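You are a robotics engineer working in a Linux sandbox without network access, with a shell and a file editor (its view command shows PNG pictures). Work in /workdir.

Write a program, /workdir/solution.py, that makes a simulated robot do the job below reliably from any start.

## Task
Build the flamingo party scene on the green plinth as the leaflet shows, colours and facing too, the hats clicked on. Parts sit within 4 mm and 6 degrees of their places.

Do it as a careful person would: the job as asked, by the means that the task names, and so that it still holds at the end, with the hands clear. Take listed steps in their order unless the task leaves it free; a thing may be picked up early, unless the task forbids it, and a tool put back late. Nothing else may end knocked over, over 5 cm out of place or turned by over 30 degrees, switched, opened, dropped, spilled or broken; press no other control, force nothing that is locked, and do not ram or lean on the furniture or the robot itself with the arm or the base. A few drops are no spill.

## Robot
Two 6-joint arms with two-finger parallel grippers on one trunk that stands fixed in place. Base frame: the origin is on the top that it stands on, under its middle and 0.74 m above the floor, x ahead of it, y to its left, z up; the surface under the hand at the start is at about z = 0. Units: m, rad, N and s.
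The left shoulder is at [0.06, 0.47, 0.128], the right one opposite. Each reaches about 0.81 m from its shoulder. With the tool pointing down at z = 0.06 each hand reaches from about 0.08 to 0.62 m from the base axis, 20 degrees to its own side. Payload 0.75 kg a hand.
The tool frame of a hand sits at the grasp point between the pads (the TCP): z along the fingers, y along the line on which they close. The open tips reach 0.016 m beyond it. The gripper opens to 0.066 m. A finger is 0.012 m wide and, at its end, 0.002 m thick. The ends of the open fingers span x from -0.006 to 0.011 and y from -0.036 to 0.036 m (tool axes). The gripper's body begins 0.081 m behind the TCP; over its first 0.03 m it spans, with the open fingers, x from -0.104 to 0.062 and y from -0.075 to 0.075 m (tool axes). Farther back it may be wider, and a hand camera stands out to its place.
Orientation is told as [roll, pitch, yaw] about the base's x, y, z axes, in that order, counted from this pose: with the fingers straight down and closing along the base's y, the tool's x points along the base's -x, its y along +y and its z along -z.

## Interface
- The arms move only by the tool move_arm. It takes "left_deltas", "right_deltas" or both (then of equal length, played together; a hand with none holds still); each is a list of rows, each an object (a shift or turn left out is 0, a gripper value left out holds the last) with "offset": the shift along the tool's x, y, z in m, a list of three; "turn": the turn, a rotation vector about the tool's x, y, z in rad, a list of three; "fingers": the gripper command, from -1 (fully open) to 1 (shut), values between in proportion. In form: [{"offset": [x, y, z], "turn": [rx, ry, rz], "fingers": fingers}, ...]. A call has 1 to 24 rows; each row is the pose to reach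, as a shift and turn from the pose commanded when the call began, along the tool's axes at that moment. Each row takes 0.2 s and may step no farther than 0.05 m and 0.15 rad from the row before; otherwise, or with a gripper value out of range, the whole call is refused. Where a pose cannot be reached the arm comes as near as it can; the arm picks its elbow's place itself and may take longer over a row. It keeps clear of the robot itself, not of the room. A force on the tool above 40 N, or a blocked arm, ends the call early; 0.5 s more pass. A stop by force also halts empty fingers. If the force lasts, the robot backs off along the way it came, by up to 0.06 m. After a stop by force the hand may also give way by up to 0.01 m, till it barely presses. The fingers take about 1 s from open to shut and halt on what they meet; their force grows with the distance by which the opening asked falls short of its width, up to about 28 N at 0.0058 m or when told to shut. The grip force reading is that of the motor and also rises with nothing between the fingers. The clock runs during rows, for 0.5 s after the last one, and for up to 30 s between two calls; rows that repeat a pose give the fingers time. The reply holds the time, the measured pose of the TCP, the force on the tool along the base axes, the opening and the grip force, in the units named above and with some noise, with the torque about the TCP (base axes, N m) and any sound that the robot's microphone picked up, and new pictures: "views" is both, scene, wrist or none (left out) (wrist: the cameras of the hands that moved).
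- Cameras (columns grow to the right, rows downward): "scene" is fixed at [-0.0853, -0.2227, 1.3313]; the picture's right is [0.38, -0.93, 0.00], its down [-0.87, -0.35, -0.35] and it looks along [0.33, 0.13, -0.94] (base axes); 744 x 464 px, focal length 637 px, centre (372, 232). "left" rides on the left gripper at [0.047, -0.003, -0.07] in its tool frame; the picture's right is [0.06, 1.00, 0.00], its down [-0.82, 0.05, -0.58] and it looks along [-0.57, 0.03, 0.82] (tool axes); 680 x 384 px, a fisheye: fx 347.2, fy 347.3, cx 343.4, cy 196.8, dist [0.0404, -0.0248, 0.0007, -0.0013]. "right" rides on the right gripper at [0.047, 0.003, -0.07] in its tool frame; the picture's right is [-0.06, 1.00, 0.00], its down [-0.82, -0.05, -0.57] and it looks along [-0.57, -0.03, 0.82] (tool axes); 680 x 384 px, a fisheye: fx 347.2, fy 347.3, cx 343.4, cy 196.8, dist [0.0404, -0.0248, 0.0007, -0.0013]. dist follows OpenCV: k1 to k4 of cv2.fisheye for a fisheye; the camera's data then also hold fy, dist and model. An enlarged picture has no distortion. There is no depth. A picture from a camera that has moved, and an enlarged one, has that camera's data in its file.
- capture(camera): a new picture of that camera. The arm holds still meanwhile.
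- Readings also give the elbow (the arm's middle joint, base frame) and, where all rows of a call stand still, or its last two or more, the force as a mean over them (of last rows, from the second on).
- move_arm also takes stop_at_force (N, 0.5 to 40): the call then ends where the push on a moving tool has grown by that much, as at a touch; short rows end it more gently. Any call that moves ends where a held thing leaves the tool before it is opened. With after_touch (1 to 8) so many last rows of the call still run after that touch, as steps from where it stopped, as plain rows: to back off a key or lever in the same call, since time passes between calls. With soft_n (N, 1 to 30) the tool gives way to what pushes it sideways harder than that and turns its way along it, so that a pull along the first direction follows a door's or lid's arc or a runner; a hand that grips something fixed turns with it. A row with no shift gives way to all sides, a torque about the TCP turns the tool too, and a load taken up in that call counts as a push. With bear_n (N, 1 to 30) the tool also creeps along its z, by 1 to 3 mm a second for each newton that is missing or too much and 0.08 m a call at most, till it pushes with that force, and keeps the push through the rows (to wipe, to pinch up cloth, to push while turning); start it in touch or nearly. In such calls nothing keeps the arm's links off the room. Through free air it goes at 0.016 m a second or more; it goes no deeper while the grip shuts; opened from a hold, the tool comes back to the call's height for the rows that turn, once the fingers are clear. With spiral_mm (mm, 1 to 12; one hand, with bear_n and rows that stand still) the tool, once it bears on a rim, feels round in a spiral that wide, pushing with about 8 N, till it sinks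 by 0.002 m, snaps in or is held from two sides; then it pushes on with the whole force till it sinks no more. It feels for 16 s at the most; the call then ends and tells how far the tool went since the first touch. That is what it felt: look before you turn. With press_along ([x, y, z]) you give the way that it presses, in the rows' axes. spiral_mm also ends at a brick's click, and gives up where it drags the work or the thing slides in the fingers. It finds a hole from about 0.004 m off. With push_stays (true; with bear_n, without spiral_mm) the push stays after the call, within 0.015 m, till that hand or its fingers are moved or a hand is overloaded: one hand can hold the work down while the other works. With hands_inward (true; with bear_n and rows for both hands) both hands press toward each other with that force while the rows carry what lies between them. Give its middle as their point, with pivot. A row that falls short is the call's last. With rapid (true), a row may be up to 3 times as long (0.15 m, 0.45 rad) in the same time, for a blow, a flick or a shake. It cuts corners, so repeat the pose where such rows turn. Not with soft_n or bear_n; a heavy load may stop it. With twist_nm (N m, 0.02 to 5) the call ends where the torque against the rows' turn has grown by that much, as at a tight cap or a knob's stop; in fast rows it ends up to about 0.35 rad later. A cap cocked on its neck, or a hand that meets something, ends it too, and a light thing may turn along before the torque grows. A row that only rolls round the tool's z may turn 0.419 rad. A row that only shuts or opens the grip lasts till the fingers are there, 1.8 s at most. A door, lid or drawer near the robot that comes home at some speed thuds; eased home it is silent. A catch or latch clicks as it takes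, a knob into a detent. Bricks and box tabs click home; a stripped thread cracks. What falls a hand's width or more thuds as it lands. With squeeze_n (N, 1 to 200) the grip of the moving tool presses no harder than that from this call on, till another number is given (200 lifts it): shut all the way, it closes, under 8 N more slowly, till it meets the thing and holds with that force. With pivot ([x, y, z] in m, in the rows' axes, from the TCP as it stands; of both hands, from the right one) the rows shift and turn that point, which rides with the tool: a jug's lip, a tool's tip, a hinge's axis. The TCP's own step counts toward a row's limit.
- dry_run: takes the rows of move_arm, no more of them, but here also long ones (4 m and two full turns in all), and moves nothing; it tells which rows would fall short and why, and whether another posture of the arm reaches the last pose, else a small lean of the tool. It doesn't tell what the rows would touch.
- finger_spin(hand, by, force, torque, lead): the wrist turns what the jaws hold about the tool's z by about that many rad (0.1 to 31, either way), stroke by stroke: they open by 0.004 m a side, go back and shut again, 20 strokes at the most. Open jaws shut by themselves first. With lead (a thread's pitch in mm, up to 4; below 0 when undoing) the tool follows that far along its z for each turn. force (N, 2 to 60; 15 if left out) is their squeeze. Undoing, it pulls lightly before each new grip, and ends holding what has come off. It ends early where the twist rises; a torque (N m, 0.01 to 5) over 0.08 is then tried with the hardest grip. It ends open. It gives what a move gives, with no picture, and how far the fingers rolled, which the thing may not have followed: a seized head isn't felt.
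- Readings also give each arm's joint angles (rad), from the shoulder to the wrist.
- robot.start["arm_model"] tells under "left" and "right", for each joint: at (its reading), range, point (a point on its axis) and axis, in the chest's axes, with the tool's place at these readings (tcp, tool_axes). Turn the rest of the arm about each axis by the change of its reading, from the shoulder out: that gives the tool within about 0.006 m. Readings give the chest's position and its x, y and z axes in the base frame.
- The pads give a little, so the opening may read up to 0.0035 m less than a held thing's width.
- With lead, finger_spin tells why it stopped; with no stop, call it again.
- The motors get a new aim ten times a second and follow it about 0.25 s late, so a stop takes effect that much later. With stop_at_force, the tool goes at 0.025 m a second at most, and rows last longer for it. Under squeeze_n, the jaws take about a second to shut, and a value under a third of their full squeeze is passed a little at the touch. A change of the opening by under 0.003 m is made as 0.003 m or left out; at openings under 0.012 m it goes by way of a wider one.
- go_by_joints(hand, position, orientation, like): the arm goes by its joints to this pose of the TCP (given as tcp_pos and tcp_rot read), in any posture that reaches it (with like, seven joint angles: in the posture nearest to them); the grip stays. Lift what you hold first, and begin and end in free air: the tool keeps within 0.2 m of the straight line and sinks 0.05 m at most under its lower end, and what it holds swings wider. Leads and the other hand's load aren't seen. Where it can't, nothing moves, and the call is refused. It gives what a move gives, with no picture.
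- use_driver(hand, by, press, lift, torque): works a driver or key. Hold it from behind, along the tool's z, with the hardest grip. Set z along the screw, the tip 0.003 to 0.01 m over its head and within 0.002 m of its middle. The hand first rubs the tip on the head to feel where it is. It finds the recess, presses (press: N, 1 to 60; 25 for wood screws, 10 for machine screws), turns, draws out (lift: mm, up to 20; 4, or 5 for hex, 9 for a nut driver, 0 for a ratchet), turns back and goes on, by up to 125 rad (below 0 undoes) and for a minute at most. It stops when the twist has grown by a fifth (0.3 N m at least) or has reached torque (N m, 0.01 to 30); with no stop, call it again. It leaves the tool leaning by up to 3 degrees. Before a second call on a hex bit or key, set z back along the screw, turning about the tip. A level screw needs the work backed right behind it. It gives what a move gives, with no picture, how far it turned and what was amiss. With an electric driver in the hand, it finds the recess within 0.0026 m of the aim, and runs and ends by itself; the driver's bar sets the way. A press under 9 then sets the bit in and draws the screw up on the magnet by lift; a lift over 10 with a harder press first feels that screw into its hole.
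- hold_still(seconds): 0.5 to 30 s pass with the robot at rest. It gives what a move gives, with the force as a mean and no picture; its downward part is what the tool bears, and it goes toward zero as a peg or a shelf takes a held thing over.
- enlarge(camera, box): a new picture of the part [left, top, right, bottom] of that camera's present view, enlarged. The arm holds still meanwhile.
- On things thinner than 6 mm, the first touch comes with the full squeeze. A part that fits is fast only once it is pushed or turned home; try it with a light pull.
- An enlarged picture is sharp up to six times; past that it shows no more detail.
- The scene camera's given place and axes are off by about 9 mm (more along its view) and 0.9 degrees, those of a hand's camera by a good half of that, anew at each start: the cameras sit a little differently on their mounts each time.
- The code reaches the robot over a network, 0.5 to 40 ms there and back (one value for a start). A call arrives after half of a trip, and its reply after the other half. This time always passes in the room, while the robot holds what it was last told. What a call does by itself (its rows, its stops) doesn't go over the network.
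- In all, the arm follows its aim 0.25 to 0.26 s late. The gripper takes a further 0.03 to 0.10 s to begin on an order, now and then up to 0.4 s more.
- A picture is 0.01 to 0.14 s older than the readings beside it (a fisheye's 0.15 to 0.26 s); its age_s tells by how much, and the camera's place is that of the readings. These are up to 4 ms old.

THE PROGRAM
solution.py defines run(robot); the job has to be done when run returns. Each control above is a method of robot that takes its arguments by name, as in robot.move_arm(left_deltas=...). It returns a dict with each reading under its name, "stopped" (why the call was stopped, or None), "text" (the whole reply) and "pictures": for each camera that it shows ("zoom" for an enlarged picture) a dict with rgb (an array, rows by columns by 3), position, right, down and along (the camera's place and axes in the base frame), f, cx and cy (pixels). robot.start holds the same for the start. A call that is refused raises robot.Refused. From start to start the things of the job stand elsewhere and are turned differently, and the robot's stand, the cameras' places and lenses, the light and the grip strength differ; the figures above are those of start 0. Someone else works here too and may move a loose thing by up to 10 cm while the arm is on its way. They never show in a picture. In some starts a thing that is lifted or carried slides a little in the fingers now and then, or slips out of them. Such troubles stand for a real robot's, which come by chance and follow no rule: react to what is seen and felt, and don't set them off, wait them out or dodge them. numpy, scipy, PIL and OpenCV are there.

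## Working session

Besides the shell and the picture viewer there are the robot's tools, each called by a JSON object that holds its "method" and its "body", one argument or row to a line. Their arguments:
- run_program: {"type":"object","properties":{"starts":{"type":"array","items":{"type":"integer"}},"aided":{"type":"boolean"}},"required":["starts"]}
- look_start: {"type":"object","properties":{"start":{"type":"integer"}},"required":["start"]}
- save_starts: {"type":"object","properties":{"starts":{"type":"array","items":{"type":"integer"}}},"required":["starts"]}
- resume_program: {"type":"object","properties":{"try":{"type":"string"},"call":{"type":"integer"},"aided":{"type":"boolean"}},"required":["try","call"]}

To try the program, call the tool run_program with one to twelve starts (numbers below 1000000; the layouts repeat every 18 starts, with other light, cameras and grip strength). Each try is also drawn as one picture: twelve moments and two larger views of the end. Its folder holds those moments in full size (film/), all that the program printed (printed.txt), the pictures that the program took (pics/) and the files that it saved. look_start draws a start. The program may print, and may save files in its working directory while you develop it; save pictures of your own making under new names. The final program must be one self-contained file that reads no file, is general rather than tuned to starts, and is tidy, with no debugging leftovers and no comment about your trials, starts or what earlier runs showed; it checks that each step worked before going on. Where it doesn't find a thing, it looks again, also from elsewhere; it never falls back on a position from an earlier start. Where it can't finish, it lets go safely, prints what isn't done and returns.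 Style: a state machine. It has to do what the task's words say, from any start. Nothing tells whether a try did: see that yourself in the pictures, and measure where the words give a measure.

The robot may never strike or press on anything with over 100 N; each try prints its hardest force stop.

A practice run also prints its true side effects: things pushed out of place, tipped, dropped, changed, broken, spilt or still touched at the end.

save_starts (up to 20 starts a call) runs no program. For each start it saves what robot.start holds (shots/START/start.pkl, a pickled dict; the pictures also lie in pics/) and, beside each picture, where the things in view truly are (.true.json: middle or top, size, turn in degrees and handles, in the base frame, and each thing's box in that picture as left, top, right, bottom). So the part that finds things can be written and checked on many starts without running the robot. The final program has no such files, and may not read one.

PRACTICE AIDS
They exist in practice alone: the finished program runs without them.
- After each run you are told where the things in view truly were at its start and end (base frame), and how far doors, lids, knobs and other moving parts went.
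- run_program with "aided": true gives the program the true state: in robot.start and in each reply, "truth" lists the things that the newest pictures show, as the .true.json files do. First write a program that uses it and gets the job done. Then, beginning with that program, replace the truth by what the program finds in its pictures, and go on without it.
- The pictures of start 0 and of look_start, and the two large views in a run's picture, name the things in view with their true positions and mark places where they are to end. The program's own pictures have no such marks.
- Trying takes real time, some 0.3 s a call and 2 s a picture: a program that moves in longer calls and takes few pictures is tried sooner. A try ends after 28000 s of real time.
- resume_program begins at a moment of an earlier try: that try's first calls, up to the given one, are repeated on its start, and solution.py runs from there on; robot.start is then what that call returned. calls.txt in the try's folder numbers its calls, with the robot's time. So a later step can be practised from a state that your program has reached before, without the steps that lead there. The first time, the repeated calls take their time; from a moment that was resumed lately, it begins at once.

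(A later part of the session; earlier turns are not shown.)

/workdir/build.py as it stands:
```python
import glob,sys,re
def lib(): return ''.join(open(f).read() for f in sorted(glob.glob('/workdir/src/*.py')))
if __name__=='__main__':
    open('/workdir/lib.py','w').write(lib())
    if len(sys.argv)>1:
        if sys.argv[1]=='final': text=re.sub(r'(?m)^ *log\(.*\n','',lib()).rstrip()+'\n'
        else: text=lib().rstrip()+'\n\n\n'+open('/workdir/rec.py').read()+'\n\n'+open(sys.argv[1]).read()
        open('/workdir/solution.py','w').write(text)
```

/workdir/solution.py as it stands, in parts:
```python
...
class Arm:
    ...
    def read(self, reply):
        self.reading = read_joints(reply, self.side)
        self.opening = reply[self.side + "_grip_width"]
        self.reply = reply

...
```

{"method": "run_program", "body": {
  "starts": [172,175,176,177,178,179]
}}

```text
start 172: the program ran to its end; ended at 1708 s after 953 calls; force stops 0; side effects: none; picture: runs/063_start172/film.png
truly, at the start (base frame, m): flamingo figure middle [0.427, 0.23, 0.067], turned -90.0 degrees; flamingo figure middle [0.427, 0.15, 0.061], turned -90.0 degrees; balloon bunch middle [0.377, 0.23, 0.03], turned -90.0 degrees; balloon bunch middle [0.377, 0.15, 0.03], turned -90.0 degrees; balloon bunch middle [0.327, 0.19, 0.03], turned -90.0 degrees; backdrop middle [0.477, 0.19, 0.091], turned -90.0 degrees; tall balloon middle [0.427, -0.346, 0.065], turned -90.0 degrees; tall balloon middle [0.468, -0.223, 0.065], turned -90.0 degrees; short balloon middle [0.507, -0.319, 0.012], turned -159.0 degrees; short balloon middle [0.309, -0.369, 0.009], turned 25.0 degrees; tall balloon middle [0.466, -0.304, 0.065], turned -90.0 degrees; tall balloon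 middle [0.428, -0.264, 0.065], turned -90.0 degrees; short balloon middle [0.461, -0.157, 0.013], turned 80.0 degrees; short balloon middle [0.477, 0.069, 0.013], turned -137.0 degrees; toy present middle [0.253, -0.363, 0.02], turned 104.0 degrees; toy present middle [0.24, -0.27, 0.02], turned -48.0 degrees
truly, at the end (base frame, m): flamingo figure middle [0.324, -0.009, 0.071], turned -91.0 degrees; flamingo figure middle [0.323, -0.078, 0.065], turned 90.0 degrees; balloon bunch middle [0.266, 0.018, 0.034], turned -91.0 degrees; balloon bunch middle [0.293, -0.044, 0.034], turned -91.0 degrees; balloon bunch middle [0.265, -0.106, 0.034], turned -91.0 degrees; backdrop middle [0.357, -0.045, 0.095], turned -91.0 degrees; tall balloon middle [0.359, 0.037, 0.068], turned -60.0 degrees; tall balloon middle [0.334, 0.065, 0.069], turned -92.0 degrees; short balloon middle [0.312, 0.036, 0.049], turned 163.0 degrees; short balloon middle [0.285, 0.065, 0.049], turned 140.0 degrees; tall balloon middle [0.352, -0.13, 0.069], turned -75.0 degrees; tall balloon middle [0.332, -0.159, 0.069], turned -60.0 degrees; short balloon middle [0.307, -0.128, 0.049], turned 170.0 degrees; short balloon middle [0.283, -0.154, 0.049], turned 84.0 degrees; toy present middle [0.265, -0.028, 0.026], turned 179.0 degrees; toy present middle [0.265, -0.061, 0.026], turned -2.0 degrees
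The scene is built.

start 175: the program ran to its end; ended at 1679 s after 912 calls; force stops 0; side effects: none; picture: runs/063_start175/film.png
truly, at the start (base frame, m): flamingo figure middle [0.377, 0.23, 0.067], turned -90.0 degrees; flamingo figure middle [0.377, 0.15, 0.061], turned -90.0 degrees; balloon bunch middle [0.327, 0.23, 0.03], turned -90.0 degrees; balloon bunch middle [0.327, 0.15, 0.03], turned -90.0 degrees; balloon bunch middle [0.277, 0.19, 0.03], turned -90.0 degrees; backdrop middle [0.427, 0.19, 0.091], turned -90.0 degrees; tall balloon middle [0.377, -0.346, 0.065], turned -90.0 degrees; tall balloon middle [0.418, -0.224, 0.065], turned -90.0 degrees; short balloon middle [0.332, -0.305, 0.045], turned -90.0 degrees; short balloon middle [0.313, -0.289, 0.029], turned -162.0 degrees; tall balloon middle [0.416, -0.304, 0.065], turned -90.0 degrees; tall balloon middle [0.378, -0.264, 0.065], turned -90.0 degrees; short balloon middle [0.45, -0.174, 0.011], turned -111.0 degrees; short balloon middle [0.428, -0.121, 0.013], turned 28.0 degrees; toy present middle [0.243, -0.452, 0.014], turned 163.0 degrees; toy present middle [0.176, -0.073, 0.02], turned 19.0 degrees
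truly, at the end (base frame, m): flamingo figure middle [0.274, -0.01, 0.071], turned -90.0 degrees; flamingo figure middle [0.274, -0.08, 0.065], turned 90.0 degrees; balloon bunch middle [0.216, 0.017, 0.034], turned -90.0 degrees; balloon bunch middle [0.244, -0.045, 0.034], turned -90.0 degrees; balloon bunch middle [0.216, -0.107, 0.034], turned -90.0 degrees; backdrop middle [0.311, -0.045, 0.095], turned -90.0 degrees; tall balloon middle [0.306, 0.043, 0.069], turned -15.0 degrees; tall balloon middle [0.286, 0.064, 0.068], turned -13.0 degrees; short balloon middle [0.26, 0.038, 0.049], turned -45.0 degrees; short balloon middle [0.237, 0.063, 0.049], turned -46.0 degrees; tall balloon middle [0.307, -0.133, 0.069], turned -60.0 degrees; tall balloon middle [0.284, -0.16, 0.069], turned -89.0 degrees; short balloon middle [0.26, -0.127, 0.049], turned 41.0 degrees; short balloon middle [0.236, -0.155, 0.049], turned 87.0 degrees; toy present middle [0.216, -0.029, 0.026], turned -90.0 degrees; toy present middle [0.216, -0.062, 0.026], turned -1.0 degrees
The scene is built.

start 176: the program ran to its end; ended at 1613 s after 881 calls; force stops 0; side effects: none; picture: runs/063_start176/film.png
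truly, at the start (base frame, m): flamingo figure middle [0.427, 0.23, 0.067], turned -90.0 degrees; flamingo figure middle [0.427, 0.15, 0.061], turned -90.0 degrees; balloon bunch middle [0.377, 0.23, 0.03], turned -90.0 degrees; balloon bunch middle [0.377, 0.15, 0.03], turned -90.0 degrees; balloon bunch middle [0.327, 0.19, 0.03], turned -90.0 degrees; backdrop middle [0.477, 0.19, 0.091], turned -90.0 degrees; tall balloon middle [0.426, -0.346, 0.065], turned -90.0 degrees; tall balloon middle [0.467, -0.224, 0.065], turned -90.0 degrees; short balloon middle [0.326, -0.307, 0.025], turned -59.0 degrees; short balloon middle [0.504, -0.286, 0.013], turned 11.0 degrees; tall balloon middle [0.466, -0.304, 0.065], turned -90.0 degrees; tall balloon middle [0.427, -0.264, 0.065], turned -90.0 degrees; short balloon middle [0.47, -0.073, 0.013], turned 83.0 degrees; short balloon middle [0.425, 0.033, 0.013], turned -116.0 degrees; toy present middle [0.278, -0.361, 0.02], turned 76.0 degrees; toy present middle [0.213, 0.09, 0.02], turned -105.0 degrees
truly, at the end (base frame, m): flamingo figure middle [0.323, -0.008, 0.071], turned -90.0 degrees; flamingo figure middle [0.323, -0.079, 0.065], turned 90.0 degrees; balloon bunch middle [0.265, 0.018, 0.034], turned -90.0 degrees; balloon bunch middle [0.293, -0.044, 0.034], turned -90.0 degrees; balloon bunch middle [0.266, -0.106, 0.034], turned -90.0 degrees; backdrop middle [0.36, -0.044, 0.095], turned -90.0 degrees; tall balloon middle [0.353, 0.04, 0.069], turned -59.0 degrees; tall balloon middle [0.335, 0.07, 0.068], turned -28.0 degrees; short balloon middle [0.309, 0.038, 0.049], turned -17.0 degrees; short balloon middle [0.284, 0.064, 0.049], turned 123.0 degrees; tall balloon middle [0.359, -0.129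, 0.069], turned -75.0 degrees; tall balloon middle [0.334, -0.159, 0.069], turned -75.0 degrees; short balloon middle [0.309, -0.125, 0.049], turned -151.0 degrees; short balloon middle [0.287, -0.156, 0.049], turned 69.0 degrees; toy present middle [0.265, -0.027, 0.026], turned -180.0 degrees; toy present middle [0.265, -0.062, 0.026], turned -91.0 degrees
The scene is built.

start 177: the program ran to its end; ended at 1749 s after 986 calls; force stops 0; side effects: none; picture: runs/063_start177/film.png
truly, at the start (base frame, m): flamingo figure middle [0.427, 0.23, 0.067], turned -90.0 degrees; flamingo figure middle [0.427, 0.15, 0.061], turned -90.0 degrees; balloon bunch middle [0.377, 0.23, 0.03], turned -90.0 degrees; balloon bunch middle [0.377, 0.15, 0.03], turned -90.0 degrees; balloon bunch middle [0.327, 0.19, 0.03], turned -90.0 degrees; backdrop middle [0.477, 0.19, 0.091], turned -90.0 degrees; tall balloon middle [0.426, -0.346, 0.065], turned -90.0 degrees; tall balloon middle [0.468, -0.224, 0.065], turned -90.0 degrees; short balloon middle [0.382, -0.305, 0.045], turned -90.0 degrees; short balloon middle [0.302, -0.252, 0.013], turned -15.0 degrees; tall balloon middle [0.466, -0.304, 0.065], turned -90.0 degrees; tall balloon middle [0.427, -0.264, 0.065], turned -90.0 degrees; short balloon middle [0.495, -0.174, 0.013], turned 16.0 degrees; short balloon middle [0.386, -0.167, 0.013], turned -55.0 degrees; toy present middle [0.214, -0.4, 0.014], turned -102.0 degrees; toy present middle [0.113, -0.17, 0.014], turned -135.0 degrees
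truly, at the end (base frame, m): flamingo figure middle [0.322, -0.009, 0.071], turned -90.0 degrees; flamingo figure middle [0.323, -0.078, 0.065], turned 91.0 degrees; balloon bunch middle [0.264, 0.017, 0.034], turned -90.0 degrees; balloon bunch middle [0.293, -0.045, 0.034], turned -90.0 degrees; balloon bunch middle [0.265, -0.107, 0.034], turned -90.0 degrees; backdrop middle [0.358, -0.044, 0.095], turned -90.0 degrees; tall balloon middle [0.356, 0.04, 0.069], turned -55.0 degrees; tall balloon middle [0.333, 0.065, 0.069], turned -88.0 degrees; short balloon middle [0.308, 0.037, 0.049], turned -61.0 degrees; short balloon middle [0.283, 0.066, 0.049], turned 97.0 degrees; tall balloon middle [0.355, -0.133, 0.069], turned -77.0 degrees; tall balloon middle [0.33, -0.156, 0.069], turned -74.0 degrees; short balloon middle [0.311, -0.127, 0.049], turned 130.0 degrees; short balloon middle [0.284, -0.155, 0.049], turned -88.0 degrees; toy present middle [0.264, -0.029, 0.026], turned 0.0 degrees; toy present middle [0.264, -0.063, 0.026], turned -90.0 degrees
The scene is built.

start 178: the program ran to its end; ended at 1566 s after 860 calls; force stops 0; side effects: none; picture: runs/063_start178/film.png
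truly, at the start (base frame, m): flamingo figure middle [0.377, 0.23, 0.067], turned -90.0 degrees; flamingo figure middle [0.377, 0.15, 0.061], turned -90.0 degrees; balloon bunch middle [0.327, 0.23, 0.03], turned -90.0 degrees; balloon bunch middle [0.327, 0.15, 0.03], turned -90.0 degrees; balloon bunch middle [0.277, 0.19, 0.03], turned -90.0 degrees; backdrop middle [0.427, 0.19, 0.091], turned -90.0 degrees; tall balloon middle [0.377, -0.346, 0.065], turned -90.0 degrees; tall balloon middle [0.417, -0.224, 0.065], turned -90.0 degrees; short balloon middle [0.459, -0.391, 0.007], turned 160.0 degrees; short balloon middle [0.31, -0.308, 0.029], turned 162.0 degrees; tall balloon middle [0.416, -0.304, 0.065], turned -90.0 degrees; tall balloon middle [0.378, -0.264, 0.065], turned -90.0 degrees; short balloon middle [0.393, -0.191, 0.013], turned -44.0 degrees; short balloon middle [0.404, -0.138, 0.013], turned 146.0 degrees; toy present middle [0.232, -0.303, 0.02], turned 158.0 degrees; toy present middle [0.178, -0.227, 0.02], turned 115.0 degrees
truly, at the end (base frame, m): flamingo figure middle [0.274, -0.008, 0.071], turned -90.0 degrees; flamingo figure middle [0.274, -0.078, 0.065], turned 90.0 degrees; balloon bunch middle [0.216, 0.018, 0.034], turned -90.0 degrees; balloon bunch middle [0.244, -0.045, 0.034], turned -91.0 degrees; balloon bunch middle [0.216, -0.106, 0.034], turned -90.0 degrees; backdrop middle [0.31, -0.044, 0.095], turned -90.0 degrees; tall balloon middle [0.304, 0.038, 0.068], turned -29.0 degrees; tall balloon middle [0.281, 0.066, 0.069], turned -15.0 degrees; short balloon middle [0.26, 0.037, 0.049], turned -98.0 degrees; short balloon middle [0.238, 0.065, 0.049], turned 50.0 degrees; tall balloon middle [0.303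, -0.132, 0.068], turned -60.0 degrees; tall balloon middle [0.282, -0.159, 0.069], turned -91.0 degrees; short balloon middle [0.258, -0.126, 0.049], turned -20.0 degrees; short balloon middle [0.237, -0.156, 0.049], turned 91.0 degrees; toy present middle [0.216, -0.028, 0.026], turned -180.0 degrees; toy present middle [0.216, -0.062, 0.026], turned 178.0 degrees
The scene is built.

start 179: the program ran to its end; ended at 1596 s after 884 calls; force stops 0; side effects: none; picture: runs/063_start179/film.png
truly, at the start (base frame, m): flamingo figure middle [0.427, 0.23, 0.067], turned -90.0 degrees; flamingo figure middle [0.427, 0.15, 0.061], turned -90.0 degrees; balloon bunch middle [0.377, 0.23, 0.03], turned -90.0 degrees; balloon bunch middle [0.377, 0.15, 0.03], turned -90.0 degrees; balloon bunch middle [0.327, 0.19, 0.03], turned -90.0 degrees; backdrop middle [0.477, 0.19, 0.091], turned -90.0 degrees; tall balloon middle [0.427, -0.346, 0.065], turned -90.0 degrees; tall balloon middle [0.468, -0.223, 0.065], turned -90.0 degrees; short balloon middle [0.351, -0.383, 0.009], turned -71.0 degrees; short balloon middle [0.306, -0.283, 0.013], turned 170.0 degrees; tall balloon middle [0.466, -0.304, 0.065], turned -90.0 degrees; tall balloon middle [0.428, -0.264, 0.065], turned -90.0 degrees; short balloon middle [0.458, 0.03, 0.013], turned -55.0 degrees; short balloon middle [0.382, -0.225, 0.045], turned -90.0 degrees; toy present middle [0.297, -0.402, 0.014], turned -49.0 degrees; toy present middle [0.145, -0.175, 0.014], turned -111.0 degrees
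truly, at the end (base frame, m): flamingo figure middle [0.324, -0.009, 0.071], turned -90.0 degrees; flamingo figure middle [0.324, -0.078, 0.065], turned 90.0 degrees; balloon bunch middle [0.266, 0.017, 0.034], turned -90.0 degrees; balloon bunch middle [0.294, -0.044, 0.034], turned -90.0 degrees; balloon bunch middle [0.266, -0.106, 0.034], turned -90.0 degrees; backdrop middle [0.36, -0.044, 0.095], turned -90.0 degrees; tall balloon middle [0.358, 0.04, 0.069], turned -60.0 degrees; tall balloon middle [0.335, 0.064, 0.069], turned -105.0 degrees; short balloon middle [0.311, 0.036, 0.049], turned -149.0 degrees; short balloon middle [0.286, 0.065, 0.049], turned 79.0 degrees; tall balloon middle [0.359, -0.128, 0.069], turned -75.0 degrees; tall balloon middle [0.331, -0.157, 0.069], turned -74.0 degrees; short balloon middle [0.31, -0.127, 0.049], turned 72.0 degrees; short balloon middle [0.285, -0.156, 0.049], turned -89.0 degrees; toy present middle [0.266, -0.028, 0.026], turned 0.0 degrees; toy present middle [0.265, -0.062, 0.026], turned -90.0 degrees
The scene is built.
```

```bash
cd /workdir && export OMP_NUM_THREADS=1; for s in 172 175 176 177 178 179; do echo "#### $s"; awk '/== .* inspect/{f=1} f' runs/063_start$s/dev.txt | grep -E "^judge|SETBACK|^== .* (inspect|grasp)|END" | sed -e 's/ balloon//; s/plinth/P/; s/t=.*//; s/  */ /g' | cut -c1-110; done
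```

```text
#### 172
== 796 inspect None 
judge yellow hat [ 0.34 -0.52] True True P [304.48 -41.21] 7.759
judge teal hat [-0.26 0.58] True False P [304.48 -41.21] 7.759
judge purple tall [ 2.24 -2.33] True True P [304.48 -41.21] 7.759
judge yellow tall [ 1.09 -2.36] True True P [304.48 -41.21] 7.759
judge orange tall [-3.11 -0.17] True True P [304.48 -41.21] 7.759
judge pink tall [-0.22 -2.16] True True P [304.48 -41.21] 7.759
judge yellow hat [-0.72 1.43] True True P [304.48 -41.21] 7.759
== 816 grasp yellow hat 
!! SETBACK the yellow hat was not seen in its seat
judge yellow hat [0.23 1.05] True False P [304.48 -41.21] 7.759
judge purple tall [ 1.91 -1.33] True True P [304.7 -42.05] 7.399
== 839 grasp purple tall 
!! SETBACK the purple tall was not seen in its seat
judge purple tall [ 2.89 -0.17] True False P [304.03 -41.99] 5.991
judge yellow tall [ 1.4 -2.33] True True P [304.53 -42.07] 8.763
== 862 grasp yellow tall 
!! SETBACK the yellow tall was not seen in its seat
judge yellow tall [-0.87 -1.93] True False P [305.54 -41.6 ] 2.677
judge orange tall [-2.96 -0.31] True True P [304.73 -41.61] 1.635
== 886 grasp orange tall 
!! SETBACK the orange tall was not seen in its seat
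judge orange tall [-3.77 -0.41] False False P [304.73 -41.61] 1.635
== 904 grasp orange tall 
!! SETBACK the orange tall was not seen in its seat
judge orange tall [-2.49 0.22] True False P [304.57 -41.36] -2.633
judge pink tall [ 0.77 -2.27] True True P [304.72 -41.98] -2.902
== 927 grasp pink tall 
!! SETBACK the pink tall was not seen in its seat
judge pink tall [ 0.79 -2.37] True False P [304.48 -42.19] -4.707
== 941 inspect None 
judge yellow hat [0.41 0.47] True False P [304.59 -40.93] -2.931
judge teal hat [0.18 0.36] True False P [304.59 -40.93] -2.931
judge purple tall [ 1. -2.61] True False P [304.59 -40.93] -2.931
judge yellow tall [-0.5 -2.5] True False P [304.59 -40.93] -2.931
judge orange tall [-2.79 0.17] True False P [304.59 -40.93] -2.931
judge pink tall [ 0.82 -2.56] True False P [304.59 -40.93] -2.931
END setbacks 7.2
#### 175
== 699 inspect None 
judge yellow hat [ 5.5 -0.29] False False P [265.9 -43.78] 1.182
judge teal hat [-0.35 0.31] True True P [265.9 -43.78] 1.182
judge purple tall [2.46 3.12] False True P [265.9 -43.78] 1.182
judge yellow tall [ 0.08 -2.76] True True P [265.9 -43.78] 1.182
judge orange tall [-0.38 -2.29] True True P [265.9 -43.78] 1.182
judge pink tall [-0.16 -2.37] True True P [265.9 -43.78] 1.182
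judge yellow hat [5.21 0.07] False False P [265.9 -43.78] 1.182
== 720 grasp yellow hat 
!! SETBACK the yellow hat was not seen in its seat
judge yellow hat [-2.67 -0.97] True False P [265.9 -43.78] 1.182
judge teal hat [-0.49 1.02] True True P [265.9 -43.78] 1.182
== 743 grasp teal hat 
!! SETBACK the teal hat was not seen in its seat
judge teal hat [5.07 0.74] False False P [265.9 -43.78] 1.182
== 761 grasp teal hat 
!! SETBACK the teal hat was not seen in its seat
judge teal hat [-0.51 -0.03] True False P [265.9 -43.78] 1.182
judge purple tall [3.14 3.09] False True P [266.1 -44.85] 0.856
== 785 grasp purple tall 
!! SETBACK the purple tall was not seen in its seat
judge purple tall [0.56 2.76] True False P [266.04 -44.78] 1.358
judge yellow tall [ 0.39 -2.79] True True P [266.1 -44.93] 1.711
== 808 grasp yellow tall 
!! SETBACK the yellow tall was not seen in its seat
judge yellow tall [ 1.84 -2.82] True False P [265.67 -44.65] 1.624
judge orange tall [-0.48 -2.46] True True P [265.45 -44.04] 0.631
== 830 grasp orange tall 
!! SETBACK the orange tall was not seen in its seat
judge orange tall [ 0.66 -2.28] True False P [265.56 -44.09] 0.413
judge pink tall [-0.15 -2.36] True True P [265.39 -43.9 ] 0.471
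== 852 grasp pink tall 
!! SETBACK the pink tall was not seen in its seat
judge pink tall [ 0.35 -2.4 ] True False P [265.33 -43.67] 0.08
== 866 inspect None 
judge yellow hat [-3.17 -0.19] False False P [265.89 -44.13] 0.318
judge teal hat [-0.07 -0.37] True False P [265.89 -44.13] 0.318
judge purple tall [0.12 2.99] True False P [265.89 -44.13] 0.318
judge yellow tall [ 2.09 -2.91] True False P [265.89 -44.13] 0.318
judge orange tall [ 0.41 -2.42] True False P [265.89 -44.13] 0.318
judge pink tall [ 0.41 -2.43] True False P [265.89 -44.13] 0.318
judge yellow hat [-3.6 0.18] False False P [265.89 -44.13] 0.318
== 885 grasp yellow hat 
!! SETBACK the yellow hat was not seen in its seat
judge yellow hat [0.98 0.48] True False P [265.89 -44.13] 0.318
== 901 inspect None 
judge yellow hat [0.76 0.16] True False P [265.78 -44.32] 0.52
judge teal hat [-0.16 -0.36] True False P [265.78 -44.32] 0.52
judge purple tall [0.09 3.01] True False P [265.78 -44.32] 0.52
judge yellow tall [ 2.04 -2.88] True False P [265.78 -44.32] 0.52
judge orange tall [ 0.4 -2.37] True False P [265.78 -44.32] 0.52
judge pink tall [ 0.41 -2.39] True False P [265.78 -44.32] 0.52
END setbacks 8.5
#### 176
== 716 inspect None 
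judge yellow hat [ 0.3 -0.41] True True P [315.09 -43.29] 6.678
judge teal hat [-0.32 -0.2 ] True False P [315.09 -43.29] 6.678
judge purple tall [-2.26 -0.07] True True P [315.09 -43.29] 6.678
judge yellow tall [0.22 2.41] True True P [315.09 -43.29] 6.678
judge orange tall [ 3. -0.15] True True P [315.09 -43.29] 6.678
judge pink tall [-0.29 -3.02] True True P [315.09 -43.29] 6.678
judge yellow hat [ 0.08 -0.17] True True P [315.09 -43.29] 6.678
== 737 grasp yellow hat 
!! SETBACK the yellow hat was not seen in its seat
judge yellow hat [-5.89 -0.04] False False P [315.09 -43.29] 6.678
== 755 grasp yellow hat 
!! SETBACK the yellow hat was not seen in its seat
judge yellow hat [ 0.36 -0.51] True False P [315.09 -43.29] 6.678
judge purple tall [-2.25 -0. ] True True P [315.39 -43.57] 6.82
== 780 grasp purple tall 
!! SETBACK the purple tall was not seen in its seat
judge purple tall [-2.28 -0.87] True False P [315.32 -43.8 ] 10.02
judge yellow tall [0.4 2.44] True True P [315.1 -43.37] 10.241
== 802 grasp yellow tall 
judge orange tall [ 3.15 -0.17] True True P [314.14 -42.8 ] 10.013
== 833 grasp orange tall 
!! SETBACK the orange tall was not seen in its seat
judge orange tall [2.98 0.69] True False P [314.43 -42.79] 9.373
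judge pink tall [-0.2 -3.15] True True P [314.39 -43.18] 9.613
== 856 grasp pink tall 
!! SETBACK the pink tall was not seen in its seat
judge pink tall [ 0.65 -3.07] True False P [314.41 -43. ] 9.651
== 870 inspect None 
judge yellow hat [ 0.04 -0.25] True False P [314.52 -42.57] 9.906
judge teal hat [-0.1 -0.3] True False P [314.52 -42.57] 9.906
judge purple tall [-2.26 -0.8 ] True False P [314.52 -42.57] 9.906
judge yellow tall [1.93 2.4 ] True False P [314.52 -42.57] 9.906
judge orange tall [3.08 0.63] True False P [314.52 -42.57] 9.906
judge pink tall [ 0.78 -3.15] True False P [314.52 -42.57] 9.906
END setbacks 5.8
#### 177
== 847 inspect None 
judge yellow hat [ 0.12 -0.47] True False P [314.06 -48.65] 8.453
judge teal hat [-0.18 0.5 ] True True P [314.06 -48.65] 8.453
judge purple tall [ 2.91 -2.11] True True P [314.06 -48.65] 8.453
judge yellow tall [ 1.28 -2.13] True True P [314.06 -48.65] 8.453
judge orange tall [-0.57 -2.91] True True P [314.06 -48.65] 8.453
judge pink tall [-2.78 -0.32] True True P [314.06 -48.65] 8.453
judge teal hat [-0.76 0.87] True True P [314.06 -48.65] 8.453
== 868 grasp teal hat 
!! SETBACK the teal hat was not seen in its seat
judge teal hat [-0.51 0.68] True False P [314.06 -48.65] 8.453
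judge purple tall [ 2.52 -2.47] True True P [313.9 -48.78] 8.347
== 890 grasp purple tall 
!! SETBACK the purple tall was not seen in its seat
judge purple tall [ 2.27 -0.14] True False P [314.21 -49.01] 8.762
judge yellow tall [ 0.87 -2.33] True True P [314.24 -48.9 ] 8.616
== 913 grasp yellow tall 
!! SETBACK the yellow tall was not seen in its seat
judge yellow tall [ 1.19 -2.53] True False P [312.37 -50.36] 8.754
judge orange tall [-0.52 -3.01] True True P [312.82 -47.81] 7.587
== 937 grasp orange tall 
!! SETBACK the orange tall was not seen in its seat
judge orange tall [-0.05 -3.06] True False P [313.01 -47.98] 7.637
judge pink tall [-2.96 -0.45] True True P [313.28 -47.91] 7.987
== 960 grasp pink tall 
!! SETBACK the pink tall was not seen in its seat
judge pink tall [-2.51 0.06] True False P [312.58 -49.18] 7.935
== 975 inspect None 
judge yellow hat [-0.15 -0.41] True False P [313.99 -48.82] 7.553
judge teal hat [0.12 0.39] True False P [313.99 -48.82] 7.553
judge purple tall [ 2.96 -0.02] True False P [313.99 -48.82] 7.553
judge yellow tall [ 1.45 -2.08] True False P [313.99 -48.82] 7.553
judge orange tall [-0.01 -3.17] True False P [313.99 -48.82] 7.553
judge pink tall [-2.78 0.47] True False P [313.99 -48.82] 7.553
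END setbacks 8.6
#### 178
== 705 inspect None 
judge yellow hat [-0.03 -0.04] True False P [268.25 -43.88] 0.106
judge teal hat [ 0. -0.44] True True P [268.25 -43.88] 0.106
judge purple tall [-0.08 -2.31] True True P [268.25 -43.88] 0.106
judge yellow tall [-2.65 0.46] True True P [268.25 -43.88] 0.106
judge orange tall [-0.47 -2.26] True True P [268.25 -43.88] 0.106
judge pink tall [ 0.5 -2.35] True True P [268.25 -43.88] 0.106
judge teal hat [-0.29 0.63] True True P [268.25 -43.88] 0.106
== 726 grasp teal hat 
!! SETBACK the teal hat was not seen in its seat
judge teal hat [0.34 0.71] True False P [268.25 -43.88] 0.106
judge purple tall [-0.38 -1.32] True True P [269.02 -44.44] 0.602
== 748 grasp purple tall 
!! SETBACK the purple tall was not seen in its seat
judge purple tall [-1.99 -1.92] True False P [268.63 -44.9 ] 0.961
judge yellow tall [-2.4 0.57] True True P [269.16 -44.38] 2.634
== 772 grasp yellow tall 
!! SETBACK the yellow tall was not seen in its seat
judge yellow tall [-3.55 -0.89] False False P [269.08 -43.7 ] 0.429
== 790 grasp yellow tall 
!! SETBACK the yellow tall was not seen in its seat
judge yellow tall [-3.15 -1.35] True False P [268.76 -43.8 ] -0.21
judge orange tall [-0.28 -2.34] True True P [267.89 -42.97] -0.608
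== 813 grasp orange tall 
!! SETBACK the orange tall was not seen in its seat
judge orange tall [-2.46 -2.28] True False P [267.98 -43.42] 0.804
judge pink tall [ 0.16 -2.27] True True P [268.15 -43.51] 0.595
== 835 grasp pink tall 
!! SETBACK the pink tall was not seen in its seat
judge pink tall [-1.96 -2.43] True False P [268.11 -43.68] 0.189
== 849 inspect None 
judge yellow hat [ 0.02 -0.23] True False P [268.31 -43.84] 0.077
judge teal hat [0.14 0.38] True False P [268.31 -43.84] 0.077
judge purple tall [-2.2 -2.31] True False P [268.31 -43.84] 0.077
judge yellow tall [-2.56 -1.42] True False P [268.31 -43.84] 0.077
judge orange tall [-2.25 -2.31] True False P [268.31 -43.84] 0.077
judge pink tall [-1.29 -2.45] True False P [268.31 -43.84] 0.077
END setbacks 6.0
#### 179
== 692 inspect None 
judge yellow hat [ 0.18 -0.38] True True P [310.83 -41.86] 3.584
judge teal hat [-0.26 0.24] True False P [310.83 -41.86] 3.584
judge purple tall [ 2.62 -2.23] True True P [310.83 -41.86] 3.584
judge yellow tall [-0.12 -2.88] True True P [310.83 -41.86] 3.584
judge orange tall [3.23 0.5 ] True True P [310.83 -41.86] 3.584
judge pink tall [-3.18 0.22] True True P [310.83 -41.86] 3.584
judge yellow hat [-0.41 0.51] True True P [310.83 -41.86] 3.584
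== 713 grasp yellow hat 
!! SETBACK the yellow hat was not seen in its seat
judge yellow hat [ 5.14 -0.04] False False P [310.83 -41.86] 3.584
== 730 grasp yellow hat 
!! SETBACK the yellow hat was not seen in its seat
judge yellow hat [-1.55 0.43] True False P [310.83 -41.86] 3.584
judge purple tall [ 2.4 -2.37] True True P [311.1 -42.48] 4.933
== 753 grasp purple tall 
!! SETBACK the purple tall was not seen in its seat
judge purple tall [2.24 0.61] True False P [311.57 -42.64] 2.927
judge yellow tall [-0.58 -3.04] True True P [311.12 -42.05] 2.98
== 776 grasp yellow tall 
!! SETBACK the yellow tall was not seen in its seat
judge yellow tall [ 1.17 -3.15] True False P [309.26 -43.53] 4.325
judge orange tall [3.15 0.45] True True P [309.83 -41.95] 3.017
== 798 grasp orange tall 
!! SETBACK the orange tall was not seen in its seat
judge orange tall [3.65 0.84] False False P [310.28 -42.12] 4.022
== 815 grasp orange tall 
!! SETBACK the orange tall was not seen in its seat
judge orange tall [3.45 1.85] False False P [310.58 -41.76] 6.033
== 833 grasp orange tall 
!! SETBACK the orange tall was not seen in its seat
judge orange tall [3.06 1.02] True False P [310.94 -42.33] 7.275
judge pink tall [-3. 0.21] True True P [310.98 -42.27] 6.268
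== 858 grasp pink tall 
!! SETBACK the pink tall was not seen in its seat
judge pink tall [-3. -0.27] True False P [311.2 -41.9] 6.66
== 873 inspect None 
judge yellow hat [-0.09 0.38] True False P [311.65 -41.64] 7.256
judge teal hat [0.21 0.07] True False P [311.65 -41.64] 7.256
judge purple tall [ 2.33 -0.48] True False P [311.65 -41.64] 7.256
judge yellow tall [ 0.98 -3.03] True False P [311.65 -41.64] 7.256
judge orange tall [3.2 0.95] True False P [311.65 -41.64] 7.256
judge pink tall [-2.85 -0.47] True False P [311.65 -41.64] 7.256
END setbacks 8.0
```

```bash
cd /workdir && python3 build.py final && python3 lint.py && cp solution.py bak/solution_037_final.py && diff bak/solution_036_final.py solution.py; grep -n "log(\|pickle\|open(\|truth\|print(" solution.py; python3 -c "import ast;ast.parse(open('/workdir/solution.py').read())"
```

```text
unused globals ['run']
unused attrs []
unknown attrs ['Refused', 'cache', 'capture', 'enlarge', 'start', 'x']
long lines []
2125c2125,2128
<         scene.find([part], self.views)
---
>         views = [copy.copy(view) for view in self.views]
>         if part.handled and scene.in_seat(part, known):
>             scene.register(views)       # how it sits is judged against the plinth
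>         scene.find([part], views)
2281c2284,2286
<         """Lets go, and looks whether the part stays in its seat."""
---
>         """Lets go, and looks whether the part stays in its seat. If it was only set right there, the other
>         hand isn't standing by to see that, and the part is located anew."""
>         watched = self.views[-1].arm is not self.grip.arm
2283c2288
<         self.part.seated, self.inspected = self.seen_in_seat(), False
---
>         self.part.seated, self.inspected = watched and self.seen_in_seat(), False
2344c2349
<             score, T = scene.try_pose(part, part.T, views)
---
>             score, T = scene.try_pose(part, scene.goal(part) if part.shape.top_heavy else part.T, views)
2334:        print("The plinth was not found.")
2378:            print(f"The first look round failed: {setback}.")
2387:            print(f"Not done: the {part} is not in its place ({part.trouble}).")
2389:            print("The scene is built.")
```

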